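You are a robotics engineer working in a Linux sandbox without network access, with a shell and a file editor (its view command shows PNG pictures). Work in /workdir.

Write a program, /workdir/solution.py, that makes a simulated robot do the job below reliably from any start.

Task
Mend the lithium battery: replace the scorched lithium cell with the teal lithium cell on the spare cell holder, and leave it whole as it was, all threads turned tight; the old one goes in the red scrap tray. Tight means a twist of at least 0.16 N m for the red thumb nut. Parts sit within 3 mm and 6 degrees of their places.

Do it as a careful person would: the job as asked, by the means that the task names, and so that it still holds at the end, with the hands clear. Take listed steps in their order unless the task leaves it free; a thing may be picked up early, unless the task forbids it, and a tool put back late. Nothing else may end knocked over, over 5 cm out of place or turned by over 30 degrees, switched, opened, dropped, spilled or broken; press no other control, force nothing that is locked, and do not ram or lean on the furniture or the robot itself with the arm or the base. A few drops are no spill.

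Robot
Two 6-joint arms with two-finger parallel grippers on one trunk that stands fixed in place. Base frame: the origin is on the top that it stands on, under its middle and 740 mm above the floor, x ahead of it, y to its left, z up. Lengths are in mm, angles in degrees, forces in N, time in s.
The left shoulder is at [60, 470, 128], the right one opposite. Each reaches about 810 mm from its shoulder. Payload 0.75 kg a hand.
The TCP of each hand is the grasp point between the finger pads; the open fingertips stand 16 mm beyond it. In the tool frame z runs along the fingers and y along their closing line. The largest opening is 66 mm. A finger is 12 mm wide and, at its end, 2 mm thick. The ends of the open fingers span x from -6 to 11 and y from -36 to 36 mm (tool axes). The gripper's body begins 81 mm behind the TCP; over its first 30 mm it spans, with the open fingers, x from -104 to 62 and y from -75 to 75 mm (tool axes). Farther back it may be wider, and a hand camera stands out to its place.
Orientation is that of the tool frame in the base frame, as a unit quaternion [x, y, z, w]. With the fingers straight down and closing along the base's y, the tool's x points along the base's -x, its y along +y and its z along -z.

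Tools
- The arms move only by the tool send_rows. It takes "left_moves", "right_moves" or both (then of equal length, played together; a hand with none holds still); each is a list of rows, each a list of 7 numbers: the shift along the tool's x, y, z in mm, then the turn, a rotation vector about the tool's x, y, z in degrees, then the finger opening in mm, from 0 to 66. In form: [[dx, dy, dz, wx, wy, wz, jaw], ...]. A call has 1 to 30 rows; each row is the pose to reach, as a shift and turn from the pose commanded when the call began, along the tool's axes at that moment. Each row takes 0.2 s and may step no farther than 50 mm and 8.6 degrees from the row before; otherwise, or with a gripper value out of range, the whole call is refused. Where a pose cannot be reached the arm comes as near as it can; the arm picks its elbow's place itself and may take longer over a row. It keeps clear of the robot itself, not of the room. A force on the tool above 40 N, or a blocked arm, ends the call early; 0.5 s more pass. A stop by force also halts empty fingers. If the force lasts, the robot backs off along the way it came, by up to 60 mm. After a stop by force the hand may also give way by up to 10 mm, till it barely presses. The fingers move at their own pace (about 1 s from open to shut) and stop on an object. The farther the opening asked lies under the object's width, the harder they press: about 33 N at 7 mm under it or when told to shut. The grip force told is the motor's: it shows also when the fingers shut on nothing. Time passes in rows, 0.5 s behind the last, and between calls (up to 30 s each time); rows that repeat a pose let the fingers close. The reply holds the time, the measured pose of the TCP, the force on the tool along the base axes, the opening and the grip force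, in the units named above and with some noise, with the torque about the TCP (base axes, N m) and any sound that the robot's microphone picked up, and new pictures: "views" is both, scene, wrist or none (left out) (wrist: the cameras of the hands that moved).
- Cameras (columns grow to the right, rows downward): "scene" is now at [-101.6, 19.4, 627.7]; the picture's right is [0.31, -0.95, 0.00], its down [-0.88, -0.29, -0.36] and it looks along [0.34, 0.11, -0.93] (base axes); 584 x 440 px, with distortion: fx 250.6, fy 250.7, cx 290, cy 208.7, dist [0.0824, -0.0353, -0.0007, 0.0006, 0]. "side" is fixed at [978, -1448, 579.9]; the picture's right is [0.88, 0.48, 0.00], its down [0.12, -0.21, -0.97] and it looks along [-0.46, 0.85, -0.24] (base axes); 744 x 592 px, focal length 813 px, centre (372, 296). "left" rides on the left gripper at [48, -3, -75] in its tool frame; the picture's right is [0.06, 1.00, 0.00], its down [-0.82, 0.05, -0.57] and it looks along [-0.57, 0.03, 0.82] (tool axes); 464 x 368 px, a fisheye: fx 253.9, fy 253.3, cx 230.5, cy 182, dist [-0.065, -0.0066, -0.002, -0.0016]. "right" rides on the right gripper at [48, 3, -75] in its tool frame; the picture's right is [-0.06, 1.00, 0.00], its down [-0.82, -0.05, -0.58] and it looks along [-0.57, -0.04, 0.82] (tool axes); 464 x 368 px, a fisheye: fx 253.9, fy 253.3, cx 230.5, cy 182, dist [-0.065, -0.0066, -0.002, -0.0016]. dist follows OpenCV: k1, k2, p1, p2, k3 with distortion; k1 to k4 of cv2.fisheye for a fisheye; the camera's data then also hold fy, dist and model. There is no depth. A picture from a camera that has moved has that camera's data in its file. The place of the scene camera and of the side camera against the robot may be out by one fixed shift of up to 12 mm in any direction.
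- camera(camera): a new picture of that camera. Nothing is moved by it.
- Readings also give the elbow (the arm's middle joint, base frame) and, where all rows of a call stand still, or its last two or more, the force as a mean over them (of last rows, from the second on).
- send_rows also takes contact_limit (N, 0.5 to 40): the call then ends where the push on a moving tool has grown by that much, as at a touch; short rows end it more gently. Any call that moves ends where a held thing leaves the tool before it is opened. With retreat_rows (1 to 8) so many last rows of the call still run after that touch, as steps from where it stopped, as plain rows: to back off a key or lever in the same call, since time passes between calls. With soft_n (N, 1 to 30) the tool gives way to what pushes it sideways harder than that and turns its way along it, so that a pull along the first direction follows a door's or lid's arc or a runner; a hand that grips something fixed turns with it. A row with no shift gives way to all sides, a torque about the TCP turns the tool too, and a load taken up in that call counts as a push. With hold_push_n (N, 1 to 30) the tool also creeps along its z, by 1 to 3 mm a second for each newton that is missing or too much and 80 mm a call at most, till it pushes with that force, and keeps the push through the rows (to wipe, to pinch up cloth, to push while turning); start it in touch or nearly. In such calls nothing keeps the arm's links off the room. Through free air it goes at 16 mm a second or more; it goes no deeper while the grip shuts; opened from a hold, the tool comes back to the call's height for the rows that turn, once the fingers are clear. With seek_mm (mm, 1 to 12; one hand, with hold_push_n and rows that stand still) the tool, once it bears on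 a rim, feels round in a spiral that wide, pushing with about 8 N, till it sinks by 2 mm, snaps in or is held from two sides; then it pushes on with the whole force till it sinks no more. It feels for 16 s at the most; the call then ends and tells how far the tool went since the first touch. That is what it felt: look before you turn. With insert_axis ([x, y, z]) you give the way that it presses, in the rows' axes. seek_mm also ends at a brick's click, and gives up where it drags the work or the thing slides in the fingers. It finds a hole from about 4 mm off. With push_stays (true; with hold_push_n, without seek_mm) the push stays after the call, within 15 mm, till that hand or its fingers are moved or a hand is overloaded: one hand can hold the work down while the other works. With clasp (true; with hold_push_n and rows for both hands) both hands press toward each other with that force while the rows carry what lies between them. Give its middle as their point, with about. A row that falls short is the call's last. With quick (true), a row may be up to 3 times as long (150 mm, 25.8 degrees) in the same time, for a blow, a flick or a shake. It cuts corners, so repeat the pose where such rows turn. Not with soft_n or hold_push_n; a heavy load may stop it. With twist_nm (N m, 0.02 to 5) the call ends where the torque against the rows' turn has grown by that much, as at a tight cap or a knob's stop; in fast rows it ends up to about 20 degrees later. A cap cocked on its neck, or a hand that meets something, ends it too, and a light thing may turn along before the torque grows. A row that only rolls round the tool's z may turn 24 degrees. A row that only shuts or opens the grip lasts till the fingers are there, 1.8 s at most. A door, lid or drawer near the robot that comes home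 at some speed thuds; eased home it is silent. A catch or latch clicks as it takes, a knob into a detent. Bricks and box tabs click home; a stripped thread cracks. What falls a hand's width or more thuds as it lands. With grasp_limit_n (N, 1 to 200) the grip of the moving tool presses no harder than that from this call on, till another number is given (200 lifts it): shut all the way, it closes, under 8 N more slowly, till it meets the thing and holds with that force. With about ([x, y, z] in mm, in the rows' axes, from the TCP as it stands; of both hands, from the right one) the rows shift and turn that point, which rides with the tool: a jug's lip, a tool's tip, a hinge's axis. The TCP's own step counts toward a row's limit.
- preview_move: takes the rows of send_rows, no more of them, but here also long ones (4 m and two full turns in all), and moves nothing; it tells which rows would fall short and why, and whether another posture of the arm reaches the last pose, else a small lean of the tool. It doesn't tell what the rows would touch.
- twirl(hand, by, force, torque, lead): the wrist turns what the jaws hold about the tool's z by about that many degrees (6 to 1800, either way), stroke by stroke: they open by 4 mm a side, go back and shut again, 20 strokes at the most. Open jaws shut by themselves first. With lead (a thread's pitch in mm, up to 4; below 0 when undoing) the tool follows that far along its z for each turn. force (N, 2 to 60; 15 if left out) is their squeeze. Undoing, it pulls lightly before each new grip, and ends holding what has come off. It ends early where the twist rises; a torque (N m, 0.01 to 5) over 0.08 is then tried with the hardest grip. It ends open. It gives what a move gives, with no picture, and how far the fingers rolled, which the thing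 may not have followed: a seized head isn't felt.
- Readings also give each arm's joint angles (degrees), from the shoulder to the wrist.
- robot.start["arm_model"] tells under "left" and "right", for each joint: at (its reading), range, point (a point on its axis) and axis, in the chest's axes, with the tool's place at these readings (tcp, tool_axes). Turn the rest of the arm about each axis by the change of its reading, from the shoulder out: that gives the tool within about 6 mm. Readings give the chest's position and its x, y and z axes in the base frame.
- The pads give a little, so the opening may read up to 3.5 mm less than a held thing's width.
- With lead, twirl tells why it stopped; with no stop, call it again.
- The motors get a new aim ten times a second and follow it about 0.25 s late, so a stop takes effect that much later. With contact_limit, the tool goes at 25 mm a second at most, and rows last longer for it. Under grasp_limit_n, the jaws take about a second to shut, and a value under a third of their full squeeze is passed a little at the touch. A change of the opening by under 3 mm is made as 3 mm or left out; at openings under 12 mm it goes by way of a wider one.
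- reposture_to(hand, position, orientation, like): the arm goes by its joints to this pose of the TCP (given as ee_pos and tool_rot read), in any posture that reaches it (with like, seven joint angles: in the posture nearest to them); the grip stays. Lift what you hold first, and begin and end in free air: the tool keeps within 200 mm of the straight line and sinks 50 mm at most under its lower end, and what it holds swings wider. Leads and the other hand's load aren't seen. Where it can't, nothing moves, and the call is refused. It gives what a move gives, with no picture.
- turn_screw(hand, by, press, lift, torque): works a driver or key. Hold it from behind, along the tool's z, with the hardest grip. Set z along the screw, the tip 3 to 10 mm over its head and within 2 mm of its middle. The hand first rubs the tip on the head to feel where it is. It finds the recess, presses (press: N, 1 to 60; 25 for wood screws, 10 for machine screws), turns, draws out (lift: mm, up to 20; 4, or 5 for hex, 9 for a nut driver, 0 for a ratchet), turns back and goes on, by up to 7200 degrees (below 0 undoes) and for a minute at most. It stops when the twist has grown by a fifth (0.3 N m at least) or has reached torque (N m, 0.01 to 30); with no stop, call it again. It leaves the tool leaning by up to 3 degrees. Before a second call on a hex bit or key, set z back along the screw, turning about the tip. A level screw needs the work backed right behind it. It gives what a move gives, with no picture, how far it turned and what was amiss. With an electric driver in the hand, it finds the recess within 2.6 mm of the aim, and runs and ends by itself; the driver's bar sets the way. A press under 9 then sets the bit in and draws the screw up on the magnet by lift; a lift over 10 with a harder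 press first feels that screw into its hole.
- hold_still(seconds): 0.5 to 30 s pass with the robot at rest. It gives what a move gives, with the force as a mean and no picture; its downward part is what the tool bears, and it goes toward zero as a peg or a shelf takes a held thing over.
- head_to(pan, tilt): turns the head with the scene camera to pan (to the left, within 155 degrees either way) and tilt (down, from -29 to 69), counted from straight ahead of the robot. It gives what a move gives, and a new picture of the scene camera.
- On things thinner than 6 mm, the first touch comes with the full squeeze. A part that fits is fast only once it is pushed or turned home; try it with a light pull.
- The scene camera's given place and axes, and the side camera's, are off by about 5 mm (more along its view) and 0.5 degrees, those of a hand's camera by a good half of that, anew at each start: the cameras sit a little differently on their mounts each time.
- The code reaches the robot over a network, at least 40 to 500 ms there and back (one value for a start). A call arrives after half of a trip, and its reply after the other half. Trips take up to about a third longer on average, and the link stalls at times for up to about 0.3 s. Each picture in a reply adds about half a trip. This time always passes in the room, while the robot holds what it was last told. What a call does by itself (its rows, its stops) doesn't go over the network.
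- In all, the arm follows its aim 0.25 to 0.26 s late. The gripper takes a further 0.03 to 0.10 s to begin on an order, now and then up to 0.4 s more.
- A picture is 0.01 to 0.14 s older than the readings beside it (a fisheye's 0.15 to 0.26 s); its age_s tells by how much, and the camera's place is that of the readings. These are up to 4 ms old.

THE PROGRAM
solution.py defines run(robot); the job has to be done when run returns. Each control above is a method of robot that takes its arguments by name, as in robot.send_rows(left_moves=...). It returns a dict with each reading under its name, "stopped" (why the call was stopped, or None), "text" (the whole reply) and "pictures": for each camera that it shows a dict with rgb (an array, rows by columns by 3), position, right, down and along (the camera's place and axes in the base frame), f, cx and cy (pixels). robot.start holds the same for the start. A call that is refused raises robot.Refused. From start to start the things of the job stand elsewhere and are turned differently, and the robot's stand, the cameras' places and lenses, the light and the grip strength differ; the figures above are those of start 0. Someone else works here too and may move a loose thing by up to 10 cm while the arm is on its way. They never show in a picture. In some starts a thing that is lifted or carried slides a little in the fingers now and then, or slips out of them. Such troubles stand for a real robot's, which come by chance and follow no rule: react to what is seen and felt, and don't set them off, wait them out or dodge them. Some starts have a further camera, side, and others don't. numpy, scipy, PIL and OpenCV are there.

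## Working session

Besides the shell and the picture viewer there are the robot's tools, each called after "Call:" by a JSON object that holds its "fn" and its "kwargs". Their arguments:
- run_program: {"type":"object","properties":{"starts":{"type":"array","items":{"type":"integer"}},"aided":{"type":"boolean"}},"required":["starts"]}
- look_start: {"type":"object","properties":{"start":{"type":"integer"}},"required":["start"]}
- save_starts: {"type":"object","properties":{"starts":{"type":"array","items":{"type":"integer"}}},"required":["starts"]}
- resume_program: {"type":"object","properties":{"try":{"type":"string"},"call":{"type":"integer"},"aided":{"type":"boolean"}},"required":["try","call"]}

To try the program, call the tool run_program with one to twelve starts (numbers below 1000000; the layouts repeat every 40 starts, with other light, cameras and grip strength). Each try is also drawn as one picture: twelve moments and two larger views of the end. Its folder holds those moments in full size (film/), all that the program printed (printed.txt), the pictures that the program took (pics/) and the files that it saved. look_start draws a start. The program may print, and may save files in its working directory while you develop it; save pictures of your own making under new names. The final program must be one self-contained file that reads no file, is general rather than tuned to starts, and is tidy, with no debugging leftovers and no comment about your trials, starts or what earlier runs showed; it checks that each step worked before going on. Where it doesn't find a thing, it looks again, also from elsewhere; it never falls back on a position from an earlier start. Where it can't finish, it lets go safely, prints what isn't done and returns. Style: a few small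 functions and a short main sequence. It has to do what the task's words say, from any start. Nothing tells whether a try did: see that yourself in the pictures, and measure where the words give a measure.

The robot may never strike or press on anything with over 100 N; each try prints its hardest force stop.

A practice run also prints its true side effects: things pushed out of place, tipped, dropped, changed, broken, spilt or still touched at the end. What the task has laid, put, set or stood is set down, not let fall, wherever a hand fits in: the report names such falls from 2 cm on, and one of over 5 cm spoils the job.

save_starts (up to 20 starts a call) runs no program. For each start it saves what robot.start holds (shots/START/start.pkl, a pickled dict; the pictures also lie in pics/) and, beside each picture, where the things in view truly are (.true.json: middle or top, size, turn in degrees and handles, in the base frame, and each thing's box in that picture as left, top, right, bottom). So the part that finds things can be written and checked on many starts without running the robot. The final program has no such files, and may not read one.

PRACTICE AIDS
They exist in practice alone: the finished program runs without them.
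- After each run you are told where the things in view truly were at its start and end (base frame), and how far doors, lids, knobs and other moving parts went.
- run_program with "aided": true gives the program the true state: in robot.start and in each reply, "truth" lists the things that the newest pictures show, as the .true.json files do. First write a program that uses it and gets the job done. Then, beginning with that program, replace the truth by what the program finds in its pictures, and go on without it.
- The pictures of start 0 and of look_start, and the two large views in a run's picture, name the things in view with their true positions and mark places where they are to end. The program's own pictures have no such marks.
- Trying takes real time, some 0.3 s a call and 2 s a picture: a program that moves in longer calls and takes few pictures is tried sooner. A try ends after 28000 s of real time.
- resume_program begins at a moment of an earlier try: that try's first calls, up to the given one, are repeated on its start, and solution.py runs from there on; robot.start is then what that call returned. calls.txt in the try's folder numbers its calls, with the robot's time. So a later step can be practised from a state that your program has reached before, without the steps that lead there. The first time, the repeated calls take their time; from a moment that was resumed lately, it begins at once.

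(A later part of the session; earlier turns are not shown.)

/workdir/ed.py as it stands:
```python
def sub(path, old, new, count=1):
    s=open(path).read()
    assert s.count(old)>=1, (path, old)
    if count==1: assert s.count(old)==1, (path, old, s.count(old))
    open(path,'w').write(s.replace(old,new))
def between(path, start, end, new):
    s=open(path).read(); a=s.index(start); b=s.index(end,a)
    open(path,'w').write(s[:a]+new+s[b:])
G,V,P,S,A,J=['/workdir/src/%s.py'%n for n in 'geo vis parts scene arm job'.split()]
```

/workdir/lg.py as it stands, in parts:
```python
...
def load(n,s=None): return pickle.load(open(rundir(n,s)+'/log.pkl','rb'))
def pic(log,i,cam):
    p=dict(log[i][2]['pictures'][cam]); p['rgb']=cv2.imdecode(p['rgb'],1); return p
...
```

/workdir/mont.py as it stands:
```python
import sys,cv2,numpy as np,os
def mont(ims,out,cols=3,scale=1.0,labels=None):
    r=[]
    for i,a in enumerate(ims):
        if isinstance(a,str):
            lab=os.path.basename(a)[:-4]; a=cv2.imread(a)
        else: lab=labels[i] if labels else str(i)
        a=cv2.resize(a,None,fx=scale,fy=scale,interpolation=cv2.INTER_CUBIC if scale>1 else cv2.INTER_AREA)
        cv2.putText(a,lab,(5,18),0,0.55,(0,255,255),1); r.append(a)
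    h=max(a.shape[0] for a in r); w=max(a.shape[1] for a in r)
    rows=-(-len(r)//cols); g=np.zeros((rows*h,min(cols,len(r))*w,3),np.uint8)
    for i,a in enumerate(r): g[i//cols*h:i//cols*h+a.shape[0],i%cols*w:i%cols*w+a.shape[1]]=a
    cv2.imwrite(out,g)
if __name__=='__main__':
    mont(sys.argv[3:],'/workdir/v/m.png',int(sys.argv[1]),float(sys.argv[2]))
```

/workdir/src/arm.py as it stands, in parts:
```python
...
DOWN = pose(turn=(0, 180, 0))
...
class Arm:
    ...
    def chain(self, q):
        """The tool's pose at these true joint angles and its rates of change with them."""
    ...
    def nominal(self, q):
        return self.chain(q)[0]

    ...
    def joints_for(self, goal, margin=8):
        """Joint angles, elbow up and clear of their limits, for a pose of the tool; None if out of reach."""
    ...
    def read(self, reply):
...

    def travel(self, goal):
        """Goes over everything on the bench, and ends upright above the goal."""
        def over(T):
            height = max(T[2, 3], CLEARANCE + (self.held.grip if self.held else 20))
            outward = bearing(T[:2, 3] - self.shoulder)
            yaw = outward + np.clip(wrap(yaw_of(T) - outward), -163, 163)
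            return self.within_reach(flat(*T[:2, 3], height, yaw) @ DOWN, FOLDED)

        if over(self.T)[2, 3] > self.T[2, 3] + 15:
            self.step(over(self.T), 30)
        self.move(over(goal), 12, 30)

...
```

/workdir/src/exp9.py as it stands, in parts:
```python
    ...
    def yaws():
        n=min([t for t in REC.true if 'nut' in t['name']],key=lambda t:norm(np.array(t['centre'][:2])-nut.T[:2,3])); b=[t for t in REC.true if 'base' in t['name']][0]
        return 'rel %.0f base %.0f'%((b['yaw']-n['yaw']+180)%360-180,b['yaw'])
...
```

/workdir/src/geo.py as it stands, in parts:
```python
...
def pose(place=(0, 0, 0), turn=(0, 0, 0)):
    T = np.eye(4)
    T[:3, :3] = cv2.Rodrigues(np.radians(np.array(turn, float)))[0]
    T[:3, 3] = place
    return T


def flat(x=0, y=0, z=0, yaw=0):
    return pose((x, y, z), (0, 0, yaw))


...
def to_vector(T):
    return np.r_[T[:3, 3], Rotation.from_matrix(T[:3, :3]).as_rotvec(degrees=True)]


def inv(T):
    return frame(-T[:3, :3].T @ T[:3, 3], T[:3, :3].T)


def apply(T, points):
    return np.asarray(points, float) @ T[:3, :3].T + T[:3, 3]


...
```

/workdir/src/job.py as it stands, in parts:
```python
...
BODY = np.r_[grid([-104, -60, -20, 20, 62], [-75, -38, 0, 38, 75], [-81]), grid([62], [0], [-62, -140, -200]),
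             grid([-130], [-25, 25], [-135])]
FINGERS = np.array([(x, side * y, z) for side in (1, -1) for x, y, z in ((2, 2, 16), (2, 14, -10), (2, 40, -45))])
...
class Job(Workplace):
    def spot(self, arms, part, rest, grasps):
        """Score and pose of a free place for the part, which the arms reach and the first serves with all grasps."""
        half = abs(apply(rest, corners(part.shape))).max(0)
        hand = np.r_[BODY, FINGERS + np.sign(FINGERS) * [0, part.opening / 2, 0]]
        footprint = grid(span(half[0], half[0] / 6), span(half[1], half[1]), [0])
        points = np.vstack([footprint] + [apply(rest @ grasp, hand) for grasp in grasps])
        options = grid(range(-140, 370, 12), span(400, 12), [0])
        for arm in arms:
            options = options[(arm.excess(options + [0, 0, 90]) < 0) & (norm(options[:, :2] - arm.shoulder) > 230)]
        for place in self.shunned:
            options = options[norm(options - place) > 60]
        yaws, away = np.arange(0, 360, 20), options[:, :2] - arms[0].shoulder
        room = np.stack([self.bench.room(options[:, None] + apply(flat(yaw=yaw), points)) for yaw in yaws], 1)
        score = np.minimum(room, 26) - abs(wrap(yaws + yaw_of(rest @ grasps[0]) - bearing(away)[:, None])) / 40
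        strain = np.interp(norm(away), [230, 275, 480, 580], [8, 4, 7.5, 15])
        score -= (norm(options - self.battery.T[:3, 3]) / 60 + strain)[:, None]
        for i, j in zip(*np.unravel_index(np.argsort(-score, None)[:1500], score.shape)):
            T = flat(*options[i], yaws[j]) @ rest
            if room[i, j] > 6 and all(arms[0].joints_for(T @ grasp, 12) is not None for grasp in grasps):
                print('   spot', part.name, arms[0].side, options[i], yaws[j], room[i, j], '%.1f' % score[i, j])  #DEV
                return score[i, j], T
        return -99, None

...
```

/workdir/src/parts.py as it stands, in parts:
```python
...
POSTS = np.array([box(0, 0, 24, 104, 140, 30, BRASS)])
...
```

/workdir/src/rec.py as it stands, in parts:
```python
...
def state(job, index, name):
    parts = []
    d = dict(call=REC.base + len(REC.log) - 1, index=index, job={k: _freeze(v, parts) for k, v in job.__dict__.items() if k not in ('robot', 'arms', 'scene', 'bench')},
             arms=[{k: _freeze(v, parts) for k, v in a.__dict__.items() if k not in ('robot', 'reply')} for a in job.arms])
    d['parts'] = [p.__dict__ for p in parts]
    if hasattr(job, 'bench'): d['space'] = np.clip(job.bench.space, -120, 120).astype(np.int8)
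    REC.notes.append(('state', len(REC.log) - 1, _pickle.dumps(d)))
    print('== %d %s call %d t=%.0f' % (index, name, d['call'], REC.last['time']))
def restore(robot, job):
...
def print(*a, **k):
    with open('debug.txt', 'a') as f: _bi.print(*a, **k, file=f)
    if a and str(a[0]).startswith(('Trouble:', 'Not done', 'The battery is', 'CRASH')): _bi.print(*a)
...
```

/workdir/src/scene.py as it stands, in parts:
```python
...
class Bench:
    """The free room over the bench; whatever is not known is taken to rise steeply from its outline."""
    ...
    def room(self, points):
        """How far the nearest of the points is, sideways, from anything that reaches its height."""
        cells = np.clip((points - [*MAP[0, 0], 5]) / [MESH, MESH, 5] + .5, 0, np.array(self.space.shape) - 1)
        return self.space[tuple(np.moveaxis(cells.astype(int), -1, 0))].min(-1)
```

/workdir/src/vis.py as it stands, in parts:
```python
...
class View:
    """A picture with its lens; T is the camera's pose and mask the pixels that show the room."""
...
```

```bash
cd /workdir; cat lg.py; head -30 runs/055_start1028/debug.txt; python3 - <<'E'
from lg import *
log,notes=load(55,1028)
for i,(n,k,r) in enumerate(log[:8]):
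    print(i,n,{a:(np.round(b,1).tolist() if 'moves' in a else b) for a,b in k.items()})
    print(r.get('text','')[:900])
E
```

```text
import sys,pickle,glob; sys.path[:0]=['/workdir/src','/workdir']
import numpy as np, cv2
np.set_printoptions(precision=2, suppress=True, linewidth=200)
def rundir(n,s=None):
    return sorted(glob.glob('/workdir/runs/%03d_start%s'%(n,'*' if s is None else s)))[0]
def load(n,s=None): return pickle.load(open(rundir(n,s)+'/log.pkl','rb'))
def pic(log,i,cam):
    p=dict(log[i][2]['pictures'][cam]); p['rgb']=cv2.imdecode(p['rgb'],1); return p
from mont import mont
def views(n,tag=None,s=None):
    from vis import View
    log,notes=load(n,s); out=[]
    for x in notes:
        if x[0]=='view' and (tag is None or x[3].startswith(tag)):
            v=View(pic(log,x[1],x[2]),x[4]); v.tag,v.tool,v.mount,v.mask,v.i,v.rep,v.side=x[3],x[5],x[6],x[7],x[1],log[x[1]][2],x[2]; out.append(v)
    return out
def bgr(v,mask=False):
    im=v.rgb[:,:,::-1].copy()
    if mask:
        c,_=cv2.findContours(v.mask,cv2.RETR_LIST,cv2.CHAIN_APPROX_NONE); cv2.drawContours(im,c,-1,(255,255,0),1)
    return im
def dots(v,s=2):
    from geo import apply
    img=cv2.resize(bgr(v),None,fx=s,fy=s,interpolation=cv2.INTER_CUBIC)
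    if hasattr(v,'last'):
        P,T,w=v.last
        for u,k in zip(v.pixels(apply(T,P)),w): cv2.circle(img,tuple(np.round(((u+.5)*s-.5)*16).astype(int)),14,(0,255,255) if k>.5 else (255,0,255),-1,cv2.LINE_AA,4)
    return img
   STOP stopped in row 5 (left hand): the force on the tool passed its limit at 40 N (the readings are from after the stop); the []
Trouble: the left hand does not get to [235. 373. 330.]
   at call 1 t=2
   STOP None ['left hand out of reach, approached as far as the arm can: row 1 (row 1: joint 3, 5 at its end (1 is at the shoulder); short by 5.0 mm and 0.0 degrees)']
Trouble: the left hand does not get to [235. 373. 330.]
   at call 2 t=3
   STOP None ['left hand out of reach, approached as far as the arm can: row 2 (row 2: joint 3, 5 at its end (1 is at the shoulder); short by 27.0 mm and 1.0 degrees)']
Trouble: the left hand does not get to [235. 373. 330.]
   at call 3 t=4
   STOP None ['left hand out of reach, approached as far as the arm can: row 2 (row 2: joint 3, 5 at its end (1 is at the shoulder); short by 27.0 mm and 1.0 degrees)']
Trouble: the left hand does not get to [235. 373. 330.]
   at call 4 t=6
   STOP None ['left hand out of reach, approached as far as the arm can: row 2 (row 2: joint 3, 5 at its end (1 is at the shoulder); short by 28.0 mm and 1.0 degrees)']
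Trouble: the left hand does not get to [235. 373. 330.]
   at call 5 t=7
   STOP None ['left hand out of reach, approached as far as the arm can: row 2 (row 2: joint 3, 5 at its end (1 is at the shoulder); short by 26.0 mm and 1.0 degrees)']
Trouble: the left hand does not get to [235. 373. 330.]
   at call 6 t=9
   STOP None ['left hand out of reach, approached as far as the arm can: row 2 (row 2: joint 3, 5 at its end (1 is at the shoulder); short by 27.0 mm and 1.0 degrees)']
Trouble: the left hand does not get to [235. 373. 330.]
   at call 7 t=10
   STOP None ['left hand out of reach, approached as far as the arm can: row 2 (row 2: joint 3, 5 at its end (1 is at the shoulder); short by 28.0 mm and 1.0 degrees)']
Trouble: the left hand does not get to [235. 373. 330.]
   at call 8 t=11
   STOP stopped in row 3 (left hand): the force on the tool passed its limit at 40 N (the readings are from after the stop); the ['left hand out of reach, approached as far as the arm can: row 2 (row 2: joint 3, 5 at its end (1 is at the shoulder); short by 27.0 mm and 1.0 degrees)']
Trouble: the left hand does not get to [235. 373. 330.]
   at call 9 t=13
   STOP None ['left hand out of reach, approached as far as the arm can: row 2 (row 2: joint 3, 5 at its end (1 is at the shoulder); short by 28.0 mm and 1.0 degrees)']
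Trouble: the left hand does not get to [235. 373. 330.]
   at call 10 t=14
0 start {}
time: 0.0
left_ee_pos: [352.3, 41.5, 236.3]
left_tool_rot: [0.0, 1.0, 0.007, -0.004]
left_wrist_force: [0.4, 0.3, -1.1]
left_moment: [0.31, 0.21, 0.0]
left_width: 66.1
left_grip_force: 0.1
left_joint angles: [55.7, 48.6, 0.0, 10.5, -0.1, 121.8, 55.7]
left_elbow: [209.0, 251.9, 281.9]
right_ee_pos: [348.8, -231.8, 240.6]
right_tool_rot: [0.0, 1.0, -0.003, -0.002]
right_wrist_force: [0.9, 0.0, -1.1]
right_moment: [-0.04, 0.03, 0.01]
right_width: 66.1
right_grip_force: 0.0
right_joint angles: [39.5, 3.3, 0.0, 83.6, 0.0, 93.6, 39.5]
right_elbow: [119.1, -421.0, 424.0]
chest position: [-0.1, -0.0, 127.9]
chest axes: [[1.0, 0.0, 0.0], [0.0, 1.0, 0.0], [0.0, 0.0, 1.0]]
head pan, tilt: [-1.2, 64.0]
1 send_rows {'left_moves': [[0.3, 1.9, -6.6, 0.6, -0.3, 0.1, 66.0], [9.7, 27.8, -12.8, 0.7, -0.3, 1.6, 66.0], [19.0, 53.5, -19.2, 0.7, -0.4, 3.1, 66.0], [28.3, 79.2, -25.5, 0.8, -0.4, 4.6, 66.0], [37.5, 104.9, -31.9, 0.8, -0.4, 6.2, 66.0], [46.6, 130.6, -38.4, 0.9, -0.5, 7.7, 66.0], [55.8, 156.3, -44.8, 0.9, -0.6, 9.3, 66.0], [65.5, 182.6, -51.2, 0.7, -0.5, 10.8, 66.0], [74.7, 208.2, -57.6, 0.8, -0.6, 12.3, 66.0], [84.0, 233.8, -64.1, 0.8, -0.6, 13.9, 66.0], [93.2, 259.3, -70.5, 0.8, -0.7, 15.4, 66.0], [102.5, 284.8, -77.0, 0.8, -0.8, 16.9, 66.0], [111.9, 310.1, -83.5, 0.8, -0.8, 18.5, 66.0], [121.2, 335.4, -90.0, 0.8, -0.9, 20.0, 66.0], [121.2, 335.4, -90.0, 0.8, -0.9, 20.0, 66.0], [117.8, 333.0, -88.7, 0.7, -0.5, 20.0, 66.0]]}
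time: 1.8
left_ee_pos: [358.0, 54.3, 253.1]
left_tool_rot: [0.018, 1.0, -0.003, 0.004]
left_wrist_force: [-1.3, 2.9, -2.3]
left_moment: [0.04, 0.14, -0.11]
left_width: 66.1
left_grip_force: 0.1
left_joint angles: [54.4, 50.2, 0.0, 3.3, -0.2, 126.0, 52.3]
left_elbow: [216.0, 251.8, 274.2]
right_ee_pos: [349.3, -232.3, 240.7]
right_tool_rot: [0.0, 1.0, -0.004, -0.002]
right_wrist_force: [-2.0, -2.4, -2.4]
right_moment: [0.13, -0.03, 0.0]
right_width: 66.1
right_grip_force: 0.1
right_joint angles: [39.6, 3.3, 0.0, 83.6, -0.3, 93.6, 39.5]
right_elbow: [119.1, -421.0, 424.0]
left joints allow a turn about the tool's z of: [220.0, -120.0]
chest position: [-0.1, -0.0, 127.9]
chest axes: [[1.0, 0.0, 0.0], [0.0, 1.0, 0.0], [0.0, 0.0, 1.0]]
head pan, tilt: [-1.2, 64.0]
stops so far: 1, the hardest at 40 N
stopped in row 5 (left hand): the force on the tool passed its limit at 40 N (the readings ar
2 send_rows {'left_moves': [[-2.0, -0.4, 6.6, -0.6, 0.3, -0.1, 66.0], [8.5, 23.8, 0.3, -0.6, 0.4, 1.3, 66.0], [21.6, 50.6, -17.8, 0.5, -0.3, 2.8, 66.0], [31.9, 74.9, -23.5, 0.4, -0.3, 4.2, 66.0], [42.4, 99.1, -29.2, 0.4, -0.3, 5.6, 66.0], [52.9, 123.2, -35.0, 0.4, -0.3, 6.9, 66.0], [63.4, 147.3, -40.7, 0.3, -0.2, 8.3, 66.0], [74.4, 172.0, -46.5, 0.1, -0.0, 9.7, 66.0], [84.9, 196.1, -52.3, 0.1, -0.0, 11.1, 66.0], [95.3, 220.2, -58.0, 0.1, 0.0, 12.5, 66.0], [105.8, 244.2, -63.8, 0.0, 0.1, 13.9, 66.0], [116.2, 268.1, -69.6, 0.0, 0.1, 15.3, 66.0], [126.7, 292.1, -75.5, -0.0, 0.1, 16.6, 66.0], [137.2, 315.9, -81.3, -0.0, 0.1, 18.0, 66.0], [137.2, 315.9, -81.3, -0.0, 0.1, 18.0, 66.0], [133.5, 314.0, -79.9, -0.3, 0.5, 18.0, 66.0]]}
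time: 3.0
left_ee_pos: [357.7, 53.9, 253.1]
left_tool_rot: [0.018, 1.0, -0.003, 0.004]
left_wrist_force: [-3.3, 5.4, -2.8]
left_moment: [0.29, 0.32, -0.06]
left_width: 66.1
left_grip_force: 0.0
left_joint angles: [54.5, 50.2, 0.0, 3.3, -0.2, 126.0, 52.3]
left_elbow: [216.0, 251.0, 274.0]
left hand out of reach, approached as far as the arm can: row 1 (row 1: joint 3, 5 at its end (1 is at the shoulder); short by 5.0 mm and 0.0 degrees)
right_ee_pos: [349.6, -232.0, 240.9]
right_tool_rot: [0.0, 1.0, -0.004, -0.002]
right_wrist_force: [-2.2, -2.5, -2.0]
right_moment: [0.15, -0.04, 0.02]
right_width: 66.1
right_grip_force: 0.2
right_joint angles: [39.6, 3.3, 0.0, 83.6, -0.3, 93.6, 39.5]
right_elbow: [119.1, -421.0, 424.0]
left joints allow a turn about the tool's z of: [220.0, -120.0]
chest position: [-0.1, -0.0, 127.9]
chest axes: [[1.0, 0.0, 0.0], [0.0, 1.0, 0.0], [0.0, 0.0, 1.0]]
head pa
3 send_rows {'left_moves': [[-2.0, -0.4, 6.6, -0.6, 0.3, -0.1, 66.0], [8.4, 23.9, 0.3, -0.6, 0.4, 1.3, 66.0], [21.6, 50.6, -17.8, 0.5, -0.3, 2.8, 66.0], [31.9, 75.0, -23.5, 0.4, -0.3, 4.2, 66.0], [42.4, 99.1, -29.3, 0.4, -0.3, 5.5, 66.0], [52.8, 123.3, -35.1, 0.3, -0.3, 6.9, 66.0], [63.3, 147.5, -40.8, 0.3, -0.2, 8.3, 66.0], [74.3, 172.2, -46.6, 0.1, -0.0, 9.7, 66.0], [84.7, 196.3, -52.4, 0.1, 0.0, 11.1, 66.0], [95.2, 220.4, -58.2, 0.1, 0.1, 12.5, 66.0], [105.6, 244.4, -64.0, 0.0, 0.1, 13.8, 66.0], [116.1, 268.4, -69.8, -0.0, 0.1, 15.2, 66.0], [126.5, 292.4, -75.7, -0.0, 0.1, 16.6, 66.0], [137.0, 316.2, -81.5, -0.1, 0.2, 18.0, 66.0], [137.0, 316.2, -81.5, -0.1, 0.2, 18.0, 66.0], [133.3, 314.3, -80.1, -0.3, 0.6, 18.0, 66.0]]}
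time: 4.3
left_ee_pos: [358.9, 52.5, 247.2]
left_tool_rot: [0.017, 1.0, 0.003, 0.001]
left_wrist_force: [-5.5, 7.5, -3.6]
left_moment: [0.27, 0.32, -0.02]
left_width: 66.1
left_grip_force: 0.0
left_joint angles: [54.5, 50.0, 0.0, 5.1, -0.3, 125.1, 52.4]
left_elbow: [216.0, 252.1, 275.0]
left hand out of reach, approached as far as the arm can: row 2 (row 2: joint 3, 5 at its end (1 is at the shoulder); short by 27.0 mm and 1.0 degrees)
right_ee_pos: [349.6, -231.9, 241.0]
right_tool_rot: [0.0, 1.0, -0.004, -0.001]
right_wrist_force: [-2.1, -2.3, -2.2]
right_moment: [0.13, -0.02, 0.0]
right_width: 66.1
right_grip_force: 0.1
right_joint angles: [39.6, 3.3, 0.0, 83.5, -0.3, 93.6, 39.5]
right_elbow: [119.1, -421.0, 424.0]
left joints allow a turn about the tool's z of: [220.0, -120.0]
chest position: [-0.1, -0.0, 127.9]
chest axes: [[1.0, 0.0, 0.0], [0.0, 1.0, 0.0], [0.0, 0.0, 1.0]]
head pan
4 send_rows {'left_moves': [[0.4, 1.8, -6.5, 0.6, -0.3, 0.1, 66.0], [11.2, 26.6, -12.2, 0.6, -0.3, 1.4, 66.0], [21.7, 51.0, -18.0, 0.6, -0.3, 2.8, 66.0], [32.2, 75.5, -23.9, 0.6, -0.3, 4.2, 66.0], [42.7, 99.9, -29.8, 0.6, -0.3, 5.6, 66.0], [53.2, 124.3, -35.6, 0.6, -0.3, 7.0, 66.0], [63.7, 148.7, -41.5, 0.6, -0.4, 8.4, 66.0], [74.8, 173.6, -47.4, 0.5, -0.2, 9.8, 66.0], [85.4, 197.9, -53.3, 0.5, -0.2, 11.2, 66.0], [95.9, 222.2, -59.2, 0.5, -0.2, 12.6, 66.0], [106.4, 246.4, -65.1, 0.5, -0.2, 14.0, 66.0], [117.0, 270.6, -71.1, 0.5, -0.2, 15.3, 66.0], [127.5, 294.7, -77.0, 0.5, -0.3, 16.7, 66.0], [138.0, 318.8, -83.0, 0.5, -0.3, 18.1, 66.0], [138.0, 318.8, -83.0, 0.5, -0.3, 18.1, 66.0], [134.4, 316.8, -81.6, 0.3, 0.1, 18.1, 66.0]]}
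time: 5.8
left_ee_pos: [359.3, 53.9, 249.3]
left_tool_rot: [0.017, 1.0, 0.0, 0.002]
left_wrist_force: [5.5, -8.9, 6.3]
left_moment: [-0.24, -0.27, 0.04]
left_width: 66.1
left_grip_force: 0.1
left_joint angles: [54.3, 50.2, 0.0, 4.1, -0.1, 125.6, 52.2]
left_elbow: [217.0, 252.0, 273.9]
left hand out of reach, approached as far as the arm can: row 2 (row 2: joint 3, 5 at its end (1 is at the shoulder); short by 27.0 mm and 1.0 degrees)
right_ee_pos: [349.7, -231.9, 241.1]
right_tool_rot: [0.0, 1.0, -0.004, -0.001]
right_wrist_force: [-1.6, -2.0, -1.5]
right_moment: [0.12, -0.03, 0.02]
right_width: 66.1
right_grip_force: 0.1
right_joint angles: [39.6, 3.3, 0.0, 83.5, -0.3, 93.6, 39.5]
right_elbow: [119.1, -421.0, 424.0]
left joints allow a turn about the tool's z of: [220.0, -120.0]
chest position: [-0.1, -0.0, 127.9]
chest axes: [[1.0, 0.0, 0.0], [0.0, 1.0, 0.0], [0.0, 0.0, 1.0]]
head pan,
5 send_rows {'left_moves': [[-2.0, -0.4, 6.6, -0.6, 0.3, -0.1, 66.0], [8.6, 23.9, 0.2, -0.6, 0.4, 1.3, 66.0], [21.8, 50.7, -17.9, 0.6, -0.3, 2.8, 66.0], [32.3, 75.1, -23.7, 0.5, -0.4, 4.2, 66.0], [42.9, 99.4, -29.6, 0.5, -0.4, 5.6, 66.0], [53.5, 123.6, -35.4, 0.5, -0.4, 7.0, 66.0], [64.0, 147.8, -41.2, 0.5, -0.4, 8.3, 66.0], [75.2, 172.6, -47.1, 0.3, -0.2, 9.7, 66.0], [85.7, 196.7, -52.9, 0.3, -0.2, 11.1, 66.0], [96.3, 220.9, -58.8, 0.3, -0.2, 12.5, 66.0], [106.9, 244.9, -64.7, 0.3, -0.2, 13.9, 66.0], [117.5, 269.0, -70.6, 0.3, -0.2, 15.3, 66.0], [128.1, 293.0, -76.5, 0.3, -0.2, 16.7, 66.0], [138.7, 317.0, -82.4, 0.2, -0.2, 18.1, 66.0], [138.7, 317.0, -82.4, 0.2, -0.2, 18.1, 66.0], [135.0, 314.9, -81.0, 0.0, 0.2, 18.0, 66.0]]}
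time: 7.2
left_ee_pos: [360.1, 53.7, 248.8]
left_tool_rot: [0.017, 1.0, 0.0, 0.002]
left_wrist_force: [-5.8, 6.6, -4.3]
left_moment: [0.3, 0.33, -0.05]
left_width: 66.1
left_grip_force: 0.0
left_joint angles: [54.3, 50.0, 0.0, 4.7, -0.1, 125.2, 52.1]
left_elbow: [217.1, 252.1, 275.0]
left hand out of reach, approached as far as the arm can: row 2 (row 2: joint 3, 5 at its end (1 is at the shoulder); short by 28.0 mm and 1.0 degrees)
right_ee_pos: [349.7, -231.9, 241.1]
right_tool_rot: [0.0, 1.0, -0.004, -0.001]
right_wrist_force: [-2.7, -1.1, -1.8]
right_moment: [0.09, -0.04, 0.02]
right_width: 66.1
right_grip_force: 0.0
right_joint angles: [39.6, 3.3, 0.0, 83.5, -0.3, 93.6, 39.5]
right_elbow: [119.1, -421.0, 424.0]
left joints allow a turn about the tool's z of: [220.0, -120.0]
chest position: [-0.1, -0.0, 127.9]
chest axes: [[1.0, 0.0, 0.0], [0.0, 1.0, 0.0], [0.0, 0.0, 1.0]]
head pan, 
6 send_rows {'left_moves': [[0.4, 1.8, -6.6, 0.6, -0.3, 0.1, 66.0], [11.3, 26.4, -12.2, 0.6, -0.3, 1.4, 66.0], [21.9, 50.8, -18.0, 0.5, -0.3, 2.8, 66.0], [32.5, 75.1, -23.9, 0.5, -0.4, 4.2, 66.0], [43.2, 99.4, -29.8, 0.5, -0.4, 5.6, 66.0], [53.8, 123.6, -35.6, 0.5, -0.4, 7.0, 66.0], [64.4, 147.8, -41.5, 0.5, -0.4, 8.3, 66.0], [75.7, 172.6, -47.4, 0.3, -0.2, 9.7, 66.0], [86.3, 196.8, -53.3, 0.3, -0.2, 11.1, 66.0], [96.9, 220.9, -59.2, 0.3, -0.2, 12.5, 66.0], [107.6, 245.0, -65.2, 0.3, -0.2, 13.9, 66.0], [118.2, 269.1, -71.1, 0.3, -0.2, 15.3, 66.0], [128.9, 293.1, -77.1, 0.3, -0.2, 16.7, 66.0], [139.5, 317.0, -83.0, 0.2, -0.2, 18.0, 66.0], [139.5, 317.0, -83.0, 0.2, -0.2, 18.0, 66.0], [135.9, 315.0, -81.6, 0.0, 0.2, 18.0, 66.0]]}
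time: 8.6
left_ee_pos: [359.9, 55.0, 252.1]
left_tool_rot: [0.017, 1.0, -0.003, 0.004]
left_wrist_force: [7.5, -11.1, 9.6]
left_moment: [-0.27, -0.31, 0.09]
left_width: 66.1
left_grip_force: 0.1
left_joint angles: [54.2, 50.3, 0.0, 3.4, -0.1, 125.9, 52.1]
left_elbow: [216.9, 252.0, 274.2]
left hand out of reach, approached as far as the arm can: row 2 (row 2: joint 3, 5 at its end (1 is at the shoulder); short by 26.0 mm and 1.0 degrees)
right_ee_pos: [349.7, -231.9, 241.2]
right_tool_rot: [0.0, 1.0, -0.004, -0.001]
right_wrist_force: [-2.0, -0.6, -0.8]
right_moment: [0.1, 0.0, 0.03]
right_width: 66.1
right_grip_force: 0.2
right_joint angles: [39.6, 3.3, 0.0, 83.5, -0.3, 93.6, 39.5]
right_elbow: [119.1, -421.0, 424.0]
left joints allow a turn about the tool's z of: [220.0, -120.0]
chest position: [-0.1, -0.0, 127.9]
chest axes: [[1.0, 0.0, 0.0], [0.0, 1.0, 0.0], [0.0, 0.0, 1.0]]
head pan
7 send_rows {'left_moves': [[-2.0, -0.4, 6.6, -0.6, 0.3, -0.1, 66.0], [8.6, 23.8, 0.2, -0.6, 0.4, 1.3, 66.0], [21.8, 50.5, -17.9, 0.5, -0.3, 2.8, 66.0], [32.2, 74.8, -23.7, 0.4, -0.4, 4.2, 66.0], [42.9, 98.9, -29.5, 0.4, -0.3, 5.6, 66.0], [53.5, 123.0, -35.3, 0.3, -0.3, 7.0, 66.0], [64.1, 147.1, -41.1, 0.3, -0.3, 8.4, 66.0], [75.3, 171.7, -47.0, 0.1, -0.1, 9.7, 66.0], [85.9, 195.7, -52.8, 0.1, -0.0, 11.1, 66.0], [96.4, 219.7, -58.6, 0.1, -0.0, 12.5, 66.0], [107.0, 243.7, -64.5, 0.1, 0.0, 13.9, 66.0], [117.6, 267.6, -70.4, 0.0, 0.0, 15.3, 66.0], [128.2, 291.5, -76.2, -0.0, 0.1, 16.7, 66.0], [138.8, 315.4, -82.1, -0.0, 0.1, 18.1, 66.0], [138.8, 315.4, -82.1, -0.0, 0.1, 18.1, 66.0], [135.2, 313.4, -80.7, -0.3, 0.5, 18.0, 66.0]]}
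time: 10.0
left_ee_pos: [361.8, 54.3, 245.8]
left_tool_rot: [0.018, 1.0, 0.004, -0.001]
left_wrist_force: [-6.0, 7.1, -7.0]
left_moment: [0.28, 0.28, -0.02]
left_width: 66.1
left_grip_force: 0.1
left_joint angles: [54.1, 50.0, 0.0, 5.4, -0.1, 125.0, 51.9]
left_elbow: [217.1, 253.0, 274.9]
left hand out of reach, approached as far as the arm can: row 2 (row 2: joint 3, 5 at its end (1 is at the shoulder); short by 27.0 mm and 1.0 degrees)
right_ee_pos: [349.7, -231.8, 241.2]
right_tool_rot: [0.0, 1.0, -0.004, -0.001]
right_wrist_force: [-1.0, -1.4, -1.2]
right_moment: [0.09, -0.04, 0.01]
right_width: 66.1
right_grip_force: 0.0
right_joint angles: [39.6, 3.3, 0.0, 83.5, -0.3, 93.6, 39.5]
right_elbow: [119.1, -421.0, 424.0]
left joints allow a turn about the tool's z of: [220.0, -120.0]
chest position: [-0.1, -0.0, 127.9]
chest axes: [[1.0, 0.0, 0.0], [0.0, 1.0, 0.0], [0.0, 0.0, 1.0]]
head 
```

```bash
cd /workdir; tail -60 runs/055_start1031/debug.txt
```

```text
   spot spacer left [ 16 240   0] 80 20.0 8.4
   hold spacer [-0.4  0.  -0.6  0.2  0.3 -0.2] z 19.1 0.93 29.0 px 1.8 
   sight spacer 8 spacer [ 1.4 -0.9 -0.5  0.2] 0.98
== 6 find the scorched cell call 188 t=492
greens [ 0.8 -0.3  0.9  0.9] 0.52
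== 7 put it into the tray call 192 t=500
   sight scorched cell 25 battery [ 0.3  0.1 -0.   0. ] 0.82
   sight scorched cell 5 battery [-0.1 -0.1 -0.  -0.1] 0.88
   hold scorched cell [-1.4 -0.6 -1.5  0.2  0.  -0. ] z 55.4 0.65 16.8 px 3.8 
   sight tray 30 tray [-0.4 -0.4  0.2  0.1] 0.96
   tray 0.028028028028028028
   scrap rate 55 18.2
   hold scorched cell [-0.8  0.6 -0.5  0.5  0.4 -0. ] z 55.9 0.63 16.8 px 1.7 
   sight tray 30 tray [ 0.3  0.2 -0.1 -0.1] 0.95
   tray 0.0920920920920921
== 8 fit the spare cell call 219 t=558
   sight spare cell 25 spare cell [-0.4  0.  -0.2  0. ] 0.75
   sight spare cell 5 spare cell [ 0.1  0.8 -1.   0. ] 0.74
   hold spare cell [ 1.2  0.  -0.8 -0.1  0.8 -0. ] z 54.4 0.87 16.8 px 5.6 
   sight battery 25 battery [-0.7 -0.1  0.  -1.4] 0.91
   sight battery 6 battery [-0.2 -0.1  0.   0.1] 0.95
   hold spare cell [-0.1 -0.   0.2 -0.   0.1 -0. ] z 54.3 0.87 16.8 px 0.3 
   gate 73 [-0.1  0. ] [ 0.7  1.  -0. ] at 64.9 
   gate 24 [-0.1 -0.3] [ 0.4  0.5 -0. ] at 15.5 
   gate 16 [0.4 0.5] [ 0.6  0.6 -0. ] at 8.1 
   hold spare cell [-0.4 -0.3  0.1 -0.3  0.3 -0. ] z 54.3 0.80 16.8 px 0.8 
   sight spare cell 6 battery [-0.1  0.4 -0.   0.1] 0.79
   seat spare cell [ 0.3 -0.3 -0.7 -0.1 -0.   0. ] 0.65 
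== 9 fit the spacer call 256 t=620
   sight spacer 25 spacer [ 0.7  0.9  0.5 -0. ] 0.98
   sight spacer 5 spacer [-2.2  3.3 -0.   0. ] 0.05
Trouble: the spacer is not where it was
   at call 264 t=635
scene spacer [(0.81, array([  8., 320.,   0.]))]
   confirm spacer [(0.73, 1.0, array([  8.6, 317.1,   0.3])), (0.3, 1.0, array([  8.5, 317. ,   0.6]))] 
   sight spacer 25 spacer [-0.4 -0.   0.2 -0.2] 1.00
   lean 15 4.0 70.81201811464975
   sight spacer 5 spacer [-0.3 -0.7 -0.5  0.1] 0.99
   hold spacer [-0.5  0.  -0.3  0.2  1.7  0. ] z 18.9 0.94 29.0 px 3.0 
Trouble: the spacer has to be taken again with the hand upright
   at call 285 t=668
   spot spacer left [  4 204   0] 240 20.0 8.0
   hold spacer [-2.5 -0.2  0.6  0.  18.5  0.7] z 17.6 0.83 29.0 px 29.3 
Trouble: the left arm cannot reach [  7. 209.  23.]
   at call 293 t=686
Trouble: there is no room to put the spacer down
   at call 297 t=696
Trouble: there is no room to put the spacer down
   at call 298 t=698
Trouble: there is no room to put the spacer down
   at call 299 t=699
Trouble: there is no room to put the spacer down
   at call 300 t=701
Trouble: there is no room to put the spacer down
   at call 301 t=703
Trouble: there is no room to put the spacer down
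   at call 302 t=705
Trouble: there is no room to put the spacer down
   at call 303 t=707
Not done: fit the spacer, fit the board, fit the hood, fasten the nut, fasten the nut
```

```bash
cd /workdir; cat > t_spot.py <<'E'
from lg import *
import base64,zlib,time
from job import *
import job as JJ, arm as AA
class R: 
    notes=[]; log=[]
JJ.REC=AA.REC=R
log,notes=load(55,1031)
class Rob: start=log[0][2]
exec(open('src/rec.py').read().split('def state(')[0].split('class Recorder')[0]+'def _freeze'+open('src/rec.py').read().split('def _freeze')[1].split('import builtins')[0])
SAVED=[d for d in (pickle.loads(x[2]) for x in notes if x[0]=='state') if d['index']==9][0]
job=Job(Rob); job,_=restore(Rob,job)
sv=[x for x in notes if x[0]=='survey' and x[1]==297][0]
v=View(pic(log,297,'scene')); v.T=sv[2]
job.bench=Bench(v,sv[3]+[(POSTS,job.battery.T)])
h=[x for x in notes if x[0]=='hold'][-1]; vw=[x for x in notes if x[0]=='view' and x[1]==h[1]][0]
a=job.arms[0]; a.hold=inv(vw[5])@h[4]; a.held=job.layers[0]
print(to_vector(inv(a.hold)), inv(a.hold))
job.shunned=[np.array([4,204,0])]
cv2.imwrite('v/m.png',np.hstack([np.clip(job.bench.space[::-1,::-1,z]*3+100,0,255).astype(np.uint8) for z in (0,4,8,14)]))
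if __name__=='__main__':
    t=time.time(); print(job.spot([a],a.held,np.eye(4),[inv(a.hold)]),time.time()-t)
    for p in [(4,204),(100,200),(200,200),(250,100),(300,250)]:
        for yaw in range(0,360,40):
            T=flat(*p,0,yaw)@inv(a.hold)
            q=a.joints_for(T,0)
            print(p,yaw,q,job.bench.room(apply(T,BODY)))
E
python3 t_spot.py
```

```text
[ -5.9   0.4  17.4 171.4  -0.9  54.3] [[ 0.8 -0.   0.6 -5.9]
 [-0.  -1.  -0.   0.4]
 [ 0.6  0.  -0.8 17.4]
 [ 0.   0.   0.   1. ]]
(-99, None) 0.7330155372619629
(4, 204) 0 [-123.7   12.1  127.3  -31.1   66.3   38.5] -104.0
(4, 204) 40 [-113.5   19.7  114.5  -14.6   79.2   21.2] -80.0
(4, 204) 80 [-101.4   22.4  109.9    1.4   83.8    1.1] -31.1876
(4, 204) 120 [-89.4  19.4 115.   17.5  78.6 -18.9] -11.2
(4, 204) 160 [-79.4  11.6 128.2  34.   65.3 -36.1] -25.587599
(4, 204) 200 [-75.5   0.4 145.   54.5  46.3 -50.8] 38.3628
(4, 204) 240 None 16.0
(4, 204) 280 None -20.0
(4, 204) 320 [-128.2    1.1  144.2  -51.2   47.6   53.3] -76.0
(100, 200) 0 [-106.7    7.   135.5  -40.6   57.5   46.3] -8.0
(100, 200) 40 [-98.7  16.6 120.  -22.8  73.5  30.5] 11.2
(100, 200) 80 [-87.3  21.9 110.8  -6.7  82.8  11.5] -34.3752
(100, 200) 120 [-75.1  21.8 111.    9.3  82.6  -9.1] -34.3752
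(100, 200) 160 [-63.8  16.3 120.5  25.4  73.  -27.9] -47.937996
(100, 200) 200 [-56.1   6.6 136.1  43.3  56.6 -43.6] -45.575195
(100, 200) 240 None -20.0
(100, 200) 280 None 4.0
(100, 200) 320 None 24.0
(200, 200) 0 [-85.8   5.4 137.8 -50.9  47.7  56.5] 31.9628
(200, 200) 40 [-82.3  16.4 120.2 -31.2  68.2  41. ] -33.6
(200, 200) 80 [-73.1  24.3 106.6 -14.7  82.4  22.4] -33.6
(200, 200) 120 [-62.   27.  101.6   1.7  87.5   0.6] -17.5752
(200, 200) 160 [-50.9  23.7 107.5  18.1  81.4 -21. ] -4.0
(200, 200) 200 [-42.1  15.5 121.7  34.7  66.4 -39.3] 20.0
(200, 200) 240 [-39.3   4.4 139.4  55.   45.5 -54.6] 12.0
(200, 200) 280 None 39.199997
(200, 200) 320 None 52.0
(250, 100) 0 [-79.3  19.9 114.3 -47.1  50.3  69.6] -23.1752
(250, 100) 40 [-77.7  31.8  92.9 -31.   76.5  50.8] -21.5752
(250, 100) 80 [-71.   42.   73.6 -15.7  96.5  28.3] -14.3876
(250, 100) 120 [-62.3  46.1  65.8   1.9 104.2   0.1] -12.0
(250, 100) 160 [-53.6  41.2  75.2  19.3  94.9 -27.6] -52.0
(250, 100) 200 [-47.2  30.6  95.1  34.5  73.9 -49.6] -52.0
(250, 100) 240 [-46.5  18.7 116.3  50.8  47.3 -68.2] -39.1504
(250, 100) 280 None -35.1504
(250, 100) 320 None -8.0
(300, 250) 0 None 20.7876
(300, 250) 40 [-63.6  13.8 124.6 -40.3  59.2  51.2] 16.7876
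(300, 250) 80 [-57.2  23.7 107.5 -23.   78.   33.7] 28.0
(300, 250) 120 [-47.3  29.5  97.   -6.7  88.8  12.3] -60.0
(300, 250) 160 [-36.6  29.3  97.5  10.1  88.3 -11.1] -83.999985
(300, 250) 200 [-26.9  23.  108.7  26.4  76.5 -32.1] -72.71319
(300, 250) 240 [-20.9  12.9 126.1  43.9  57.2 -49.3] -56.725594
(300, 250) 280 None -23.1752
(300, 250) 320 None 30.362799
```

```bash
cd /workdir; cp -r src old/src_ctx8; python3 - <<'E'
from ed import *
sub(J,"""        for i, j in zip(*np.unravel_index(np.argsort(-score, None)[:1500], score.shape)):
            T = flat(*options[i], yaws[j]) @ rest
            if room[i, j] > 6 and all(arms[0].joints_for(T @ grasp, 12) is not None for grasp in grasps):
""","""        for i, j in np.argwhere(room > 6)[np.argsort(-score[room > 6])]:
            T = flat(*options[i], yaws[j]) @ rest
            if all(arms[0].joints_for(T @ grasp, 12) is not None for grasp in grasps):
""")
sub(A,"""        if over(self.T)[2, 3] > self.T[2, 3] + 15:
""","""        if self.q[2] < 24:
            self.bend_elbow()
        if over(self.T)[2, 3] > self.T[2, 3] + 15:
""")
sub(A,"""    def travel(self, goal):
""","""    def bend_elbow(self):
        \"\"\"Folds a stretched arm by its joints, since rows can stick there.\"\"\"
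        T = self.nominal(self.q + [0, -17, 30, 0, -13, 0])
        place, turn = T[:3, 3].tolist(), Rotation.from_matrix(T[:3, :3]).as_quat().tolist()
        angles = list(self.reply[self.side + '_joint angles'])
        self.read(self.robot.reposture_to(hand=self.side, position=place, orientation=turn, like=angles))
        self.command = T

    def travel(self, goal):
""")
E
python3 t_spot.py | head -8
python3 - <<'E'
import sys; sys.argv=['x']
exec(open('/workdir/t_spot.py').read().split("if __name__")[0])
for q in ([-55.7,48.6,10.5,0,121.8,55],[-55.7,48.6,3,0,126,55],[0,60,23,0,97,0],[0,40,23,0,117,0]):
    q=np.array(q); print(a.nominal(q)[:3,3], a.nominal(q+[0,-17,30,0,-13,0])[:3,3], to_vector(inv(a.nominal(q))@a.nominal(q+[0,-17,30,0,-13,0])))
# smallest elbow used in ordinary runs
for n in (54,55):
  for d in sorted(glob.glob('/workdir/runs/%03d_start*'%n)):
    log,notes=pickle.load(open(d+'/log.pkl','rb'))
    L=np.array([[r['left_joint angles'][3],r['right_joint angles'][3]] for _,_,r in log if 'left_joint angles' in r])
    print(d[-4:],L[0],L[5:].min(0))
E
```

```text
[ -5.9   0.4  17.4 171.4  -0.9  54.3] [[ 0.8 -0.   0.6 -5.9]
 [-0.  -1.  -0.   0.4]
 [ 0.6  0.  -0.8 17.4]
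 [ 0.   0.   0.   1. ]]
(-99, None) 0.4381129741668701
(4, 204) 0 [-123.7   12.1  127.3  -31.1   66.3   38.5] -104.0
(4, 204) 40 [-113.5   19.7  114.5  -14.6   79.2   21.2] -80.0
(4, 204) 80 [-101.4   22.4  109.9    1.4   83.8    1.1] -31.1876
[ -5.9   0.4  17.4 171.4  -0.9  54.3] [[ 0.8 -0.   0.6 -5.9]
 [-0.  -1.  -0.   0.4]
 [ 0.6  0.  -0.8 17.4]
 [ 0.   0.   0.   1. ]]
[352.3  41.5 236.3] [336.3  65.  245.1] [ 16.4 -23.4  -8.3   0.   -0.   -0. ]
[346.3  50.4 268.8] [334.6  67.5 281.7] [ 11.5 -16.4 -13.8   0.   -0.   -0. ]
[647.5 470.1  63.5] [606.6 470.1  76. ] [ 40.8   0.  -12.5  -0.   -0.   -0. ]
[565.9 470.1 256.3] [523.2 470.1 254. ] [42.7  0.   2.2  0.   0.  -0. ]
1012 [64.9 77.1] [65.1 48.5]
1013 [91.7 99.1] [50.1 26.7]
1014 [91.3 80.9] [24.1 54.3]
1015 [89.6 99. ] [64.2 33.5]
1016 [92.2 30. ] [24.5 24.6]
1017 [65.2 53.7] [42.5 58.8]
1018 [90.6 42.3] [50.5 44.1]
1019 [79.2 99. ] [77.  26.3]
1020 [68.3 57.1] [53.7 60.4]
1021 [76.3 40. ] [57.7 55.3]
1022 [81.8 99. ] [27.1 26. ]
1023 [89.3 99.1] [61.6 26.5]
1024 [86.1 92.9] [40.2 46. ]
1025 [41.3 79.5] [25.5 65.4]
1026 [61.8 77.6] [25.3 53.2]
1027 [88. 99.] [50.3 52.4]
1028 [10.5 83.6] [ 3.4 83.5]
1029 [89.6 99.1] [62.4 26.6]
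1030 [105.   99.1] [54.9 27.3]
1031 [84.1 99. ] [26.  25.2]
1032 [78.7 40.5] [48.6 56.4]
1033 [90.8 99. ] [25.7 26. ]
1034 [79. 39.] [44.1 35.3]
1035 [81.5 57.7] [25.8 53.3]
```

```bash
cd /workdir; python3 - <<'E'
import sys; sys.argv=['x']
exec(open('/workdir/t_spot.py').read().split("if __name__")[0])
for e in range(0,30,3):
    T=a.nominal(np.array([0,40,e,0,90,0.])); w=apply(T,[0,0,-200]); 
    print(e, np.linalg.det(a.chain(np.array([0,40,e,0,90,0.]))[1]).round(2))
im=cv2.resize(bgr(v),None,fx=1.4,fy=1.4)
m=np.hstack([np.clip(job.bench.space[::-1,::-1,z]*3+100,0,255).astype(np.uint8) for z in (0,4,8)])
m=cv2.cvtColor(m,cv2.COLOR_GRAY2BGR)
out=np.zeros((im.shape[0]+m.shape[0],max(im.shape[1],m.shape[1]),3),np.uint8); out[:im.shape[0],:im.shape[1]]=im; out[im.shape[0]:,:m.shape[1]]=m
cv2.imwrite('v/m.png',out)
g=inv(a.hold); print(apply(g,BODY).round()); print(apply(g,FINGERS + np.sign(FINGERS) * [0, 24, 0]).round())
E
```

```text
[ -5.9   0.4  17.4 171.4  -0.9  54.3] [[ 0.8 -0.   0.6 -5.9]
 [-0.  -1.  -0.   0.4]
 [ 0.6  0.  -0.8 17.4]
 [ 0.   0.   0.   1. ]]
0 -40.95
3 -30.92
6 -20.18
9 -8.8
12 3.14
15 15.56
18 28.37
21 41.49
24 54.82
27 68.26
[[-137.   77.   24.]
 [-137.   40.   24.]
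 [-138.    2.   24.]
 [-138.  -36.   24.]
 [-138.  -73.   24.]
 [-101.   76.   49.]
 [-101.   39.   49.]
 [-102.    1.   49.]
 [-102.  -37.   49.]
 [-102.  -74.   49.]
 [ -68.   76.   72.]
 [ -68.   39.   72.]
 [ -69.    1.   72.]
 [ -69.  -37.   72.]
 [ -70.  -74.   72.]
 [ -35.   76.   95.]
 [ -36.   39.   95.]
 [ -36.    1.   95.]
 [ -37.  -37.   95.]
 [ -37.  -74.   95.]
 [  -1.   75.  119.]
 [  -1.   38.  119.]
 [  -2.    0.  119.]
 [  -2.  -38.  119.]
 [  -3.  -75.  119.]
 [   9.    0.  104.]
 [ -36.    1.  168.]
 [ -70.    1.  217.]
 [-190.   27.   53.]
 [-190.  -23.   53.]]
[[  5. -26.   5.]
 [-10. -38.  27.]
 [-31. -63.  55.]
 [  5.  26.   5.]
 [-10.  38.  27.]
 [-29.  65.  55.]]
```

View /workdir/v/m.png

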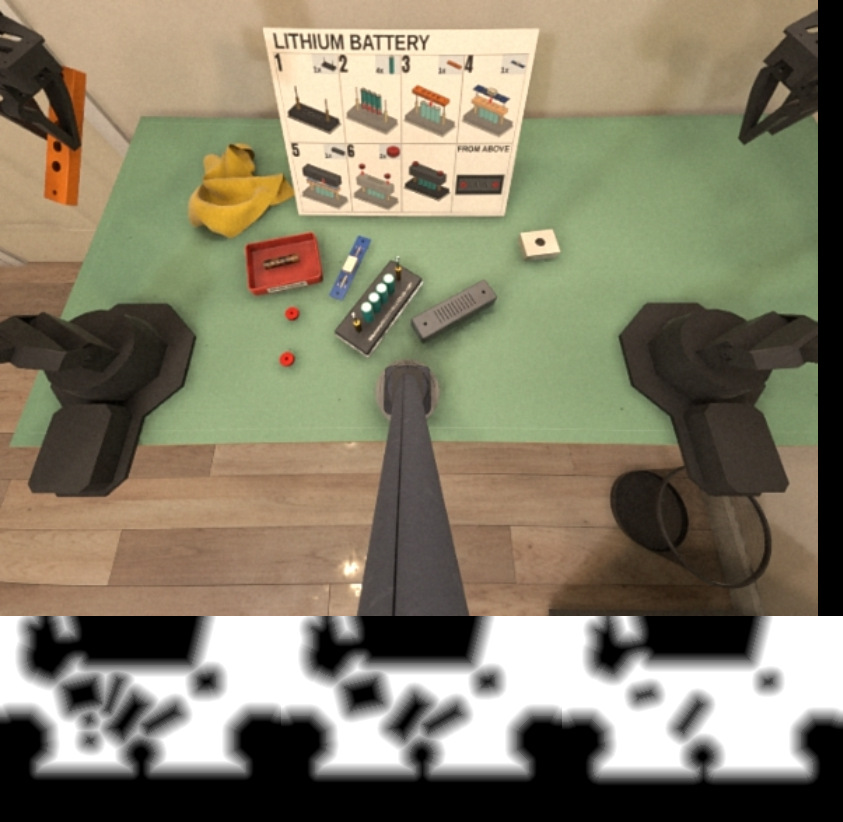

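```bash
cd /workdir; ls runs | wc -l; python3 - <<'E'
import glob,re
import numpy as np
tot=0
for f in sorted(glob.glob('runs/0[3-5]*_start*/debug.txt')):
    L=open(f).read().split('\n'); tot+=1
    for i,l in enumerate(L):
        m=re.match(r'\s+hold (.*?) \[(.*?)\]',l)
        if m:
            v=np.array(m.group(2).split(),float)
            if abs(v[3:5]).max()>7: print(f[5:20],l[:110], '|', [x[:60] for x in L[i+1:i+4] if 'Trouble' in x])
print(tot)
E
cat runs/0[3-5]*/printed.txt | grep Trouble | sed 's/\[.*//' | sort | uniq -c | sort -rn
```

```text
187
041_start41/deb    hold scorched cell [-12.5  -1.6  -3.3  -5.2  17.3  -0.2] z 58.5 0.47 16.8 px 35.9 true [-3 -1  9] t55/38 | ['Trouble: the left hand does not get to [223. 141.  48.]']
041_start41/deb    hold scorched cell [ 10.9   1.1   7.5   5.1 -17.2  -0. ] z 54.7 0.61 16.8 px 35.4 true [-3  2  1] t18/18 | []
045_start46/deb    hold nut [  3.3  -1.3  -1.1  -4.8 -13.4  -0. ] z 20.3 0.58 22.1 px 6.7 true [6 2 2] t5/15 | []
048_start102/de    hold spare cell [-2.  12.4  4.6 11.6  2.1  0. ] z 48.9 0.66 16.6 px 19.9 true [-16 -13  -1] t6/11 | []
048_start102/de    hold spare cell [  1.9 -11.1  -2.5  -7.9  -1.5  -0. ] z 53.8 0.81 16.6 px 16.4 true [-19  -7   1] t8/7 | []
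054_start1019/d    hold spacer [  1.5   0.2  -0.    0.4 -11.1  -0.4] z 18.0 0.60 29.2 px 20.0  | []
054_start1020/d    hold nut [  1.9  -1.7   2.8  -8.9 -10.2   0.1] z 15.9 0.57 22.4 px 10.0  | []
054_start1020/d    hold spare cell [ -0.4  -1.   -2.7  -2.1 -11.1  -0.3] z 8.9 0.54 16.6 px 10.6  | []
054_start1020/d    hold spare cell [ 2.8  0.   3.9  1.5 13.7  0.5] z 7.0 0.59 16.6 px 14.5  | []
055_start1031/d    hold spacer [-2.5 -0.2  0.6  0.  18.5  0.7] z 17.6 0.83 29.0 px 29.3  | ['Trouble: the left arm cannot reach [  7. 209.  23.]', 'Trouble: there is no room to put the spacer down']
95
     25 Trouble: the left hand does not get to 
     14 Trouble: the right hand does not get to 
     10 Trouble: the nut is not between the fingers
      7 Trouble: there is no room to put the spacer down
      7 Trouble: the battery is not where it was
      4 Trouble: the spacer is not where it was
      4 Trouble: the nut is not where it was
      4 Trouble: the hood is not where it was
      4 Trouble: the battery is nowhere to be seen
      3 Trouble: the spare cell is not where it was
      2 Trouble: the hood has slipped out of the fingers
      2 Trouble: the board is not where it was
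      1 Trouble: the spare cell has to be taken again with the hand upright
      1 Trouble: the spare cell has slipped out of the fingers
      1 Trouble: the spacer has to be taken again with the hand upright
      1 Trouble: the left arm cannot reach 
```

```bash
cd /workdir; python3 - <<'E'
import sys; sys.argv=['x']
exec(open('/workdir/t_spot.py').read().split("if __name__")[0])
for tip in (0,10,15,-15):
    t=time.time(); s,T=job.spot([a],a.held,pose((0,0,abs(tip)*1.25),(0,tip,0)),[inv(a.hold)]); print(tip,s,None if T is None else (T[:3,3],to_vector(T@inv(a.hold)@DOWN)),time.time()-t)
E
```

```text
[ -5.9   0.4  17.4 171.4  -0.9  54.3] [[ 0.8 -0.   0.6 -5.9]
 [-0.  -1.  -0.   0.4]
 [ 0.6  0.  -0.8 17.4]
 [ 0.   0.   0.   1. ]]
0 -99 None 0.4364283084869385
   spot spacer left [ 64 144   0] 220 11.2 0.9
10 0.8685955695526975 (array([ 64. , 144. ,  12.5]), array([ 66.4, 145.5,  30.7,  -8.5,  24.2,  38.8])) 0.41486549377441406
   spot spacer left [ 88 156   0] 0 12.0 2.8
15 2.7781307655400544 (array([ 88. , 156. ,  18.8]), array([ 86.8, 156.4,  37.1, -31.4,   0.5, 176.7])) 0.28699231147766113
-15 -99 None 0.1794447898864746
```

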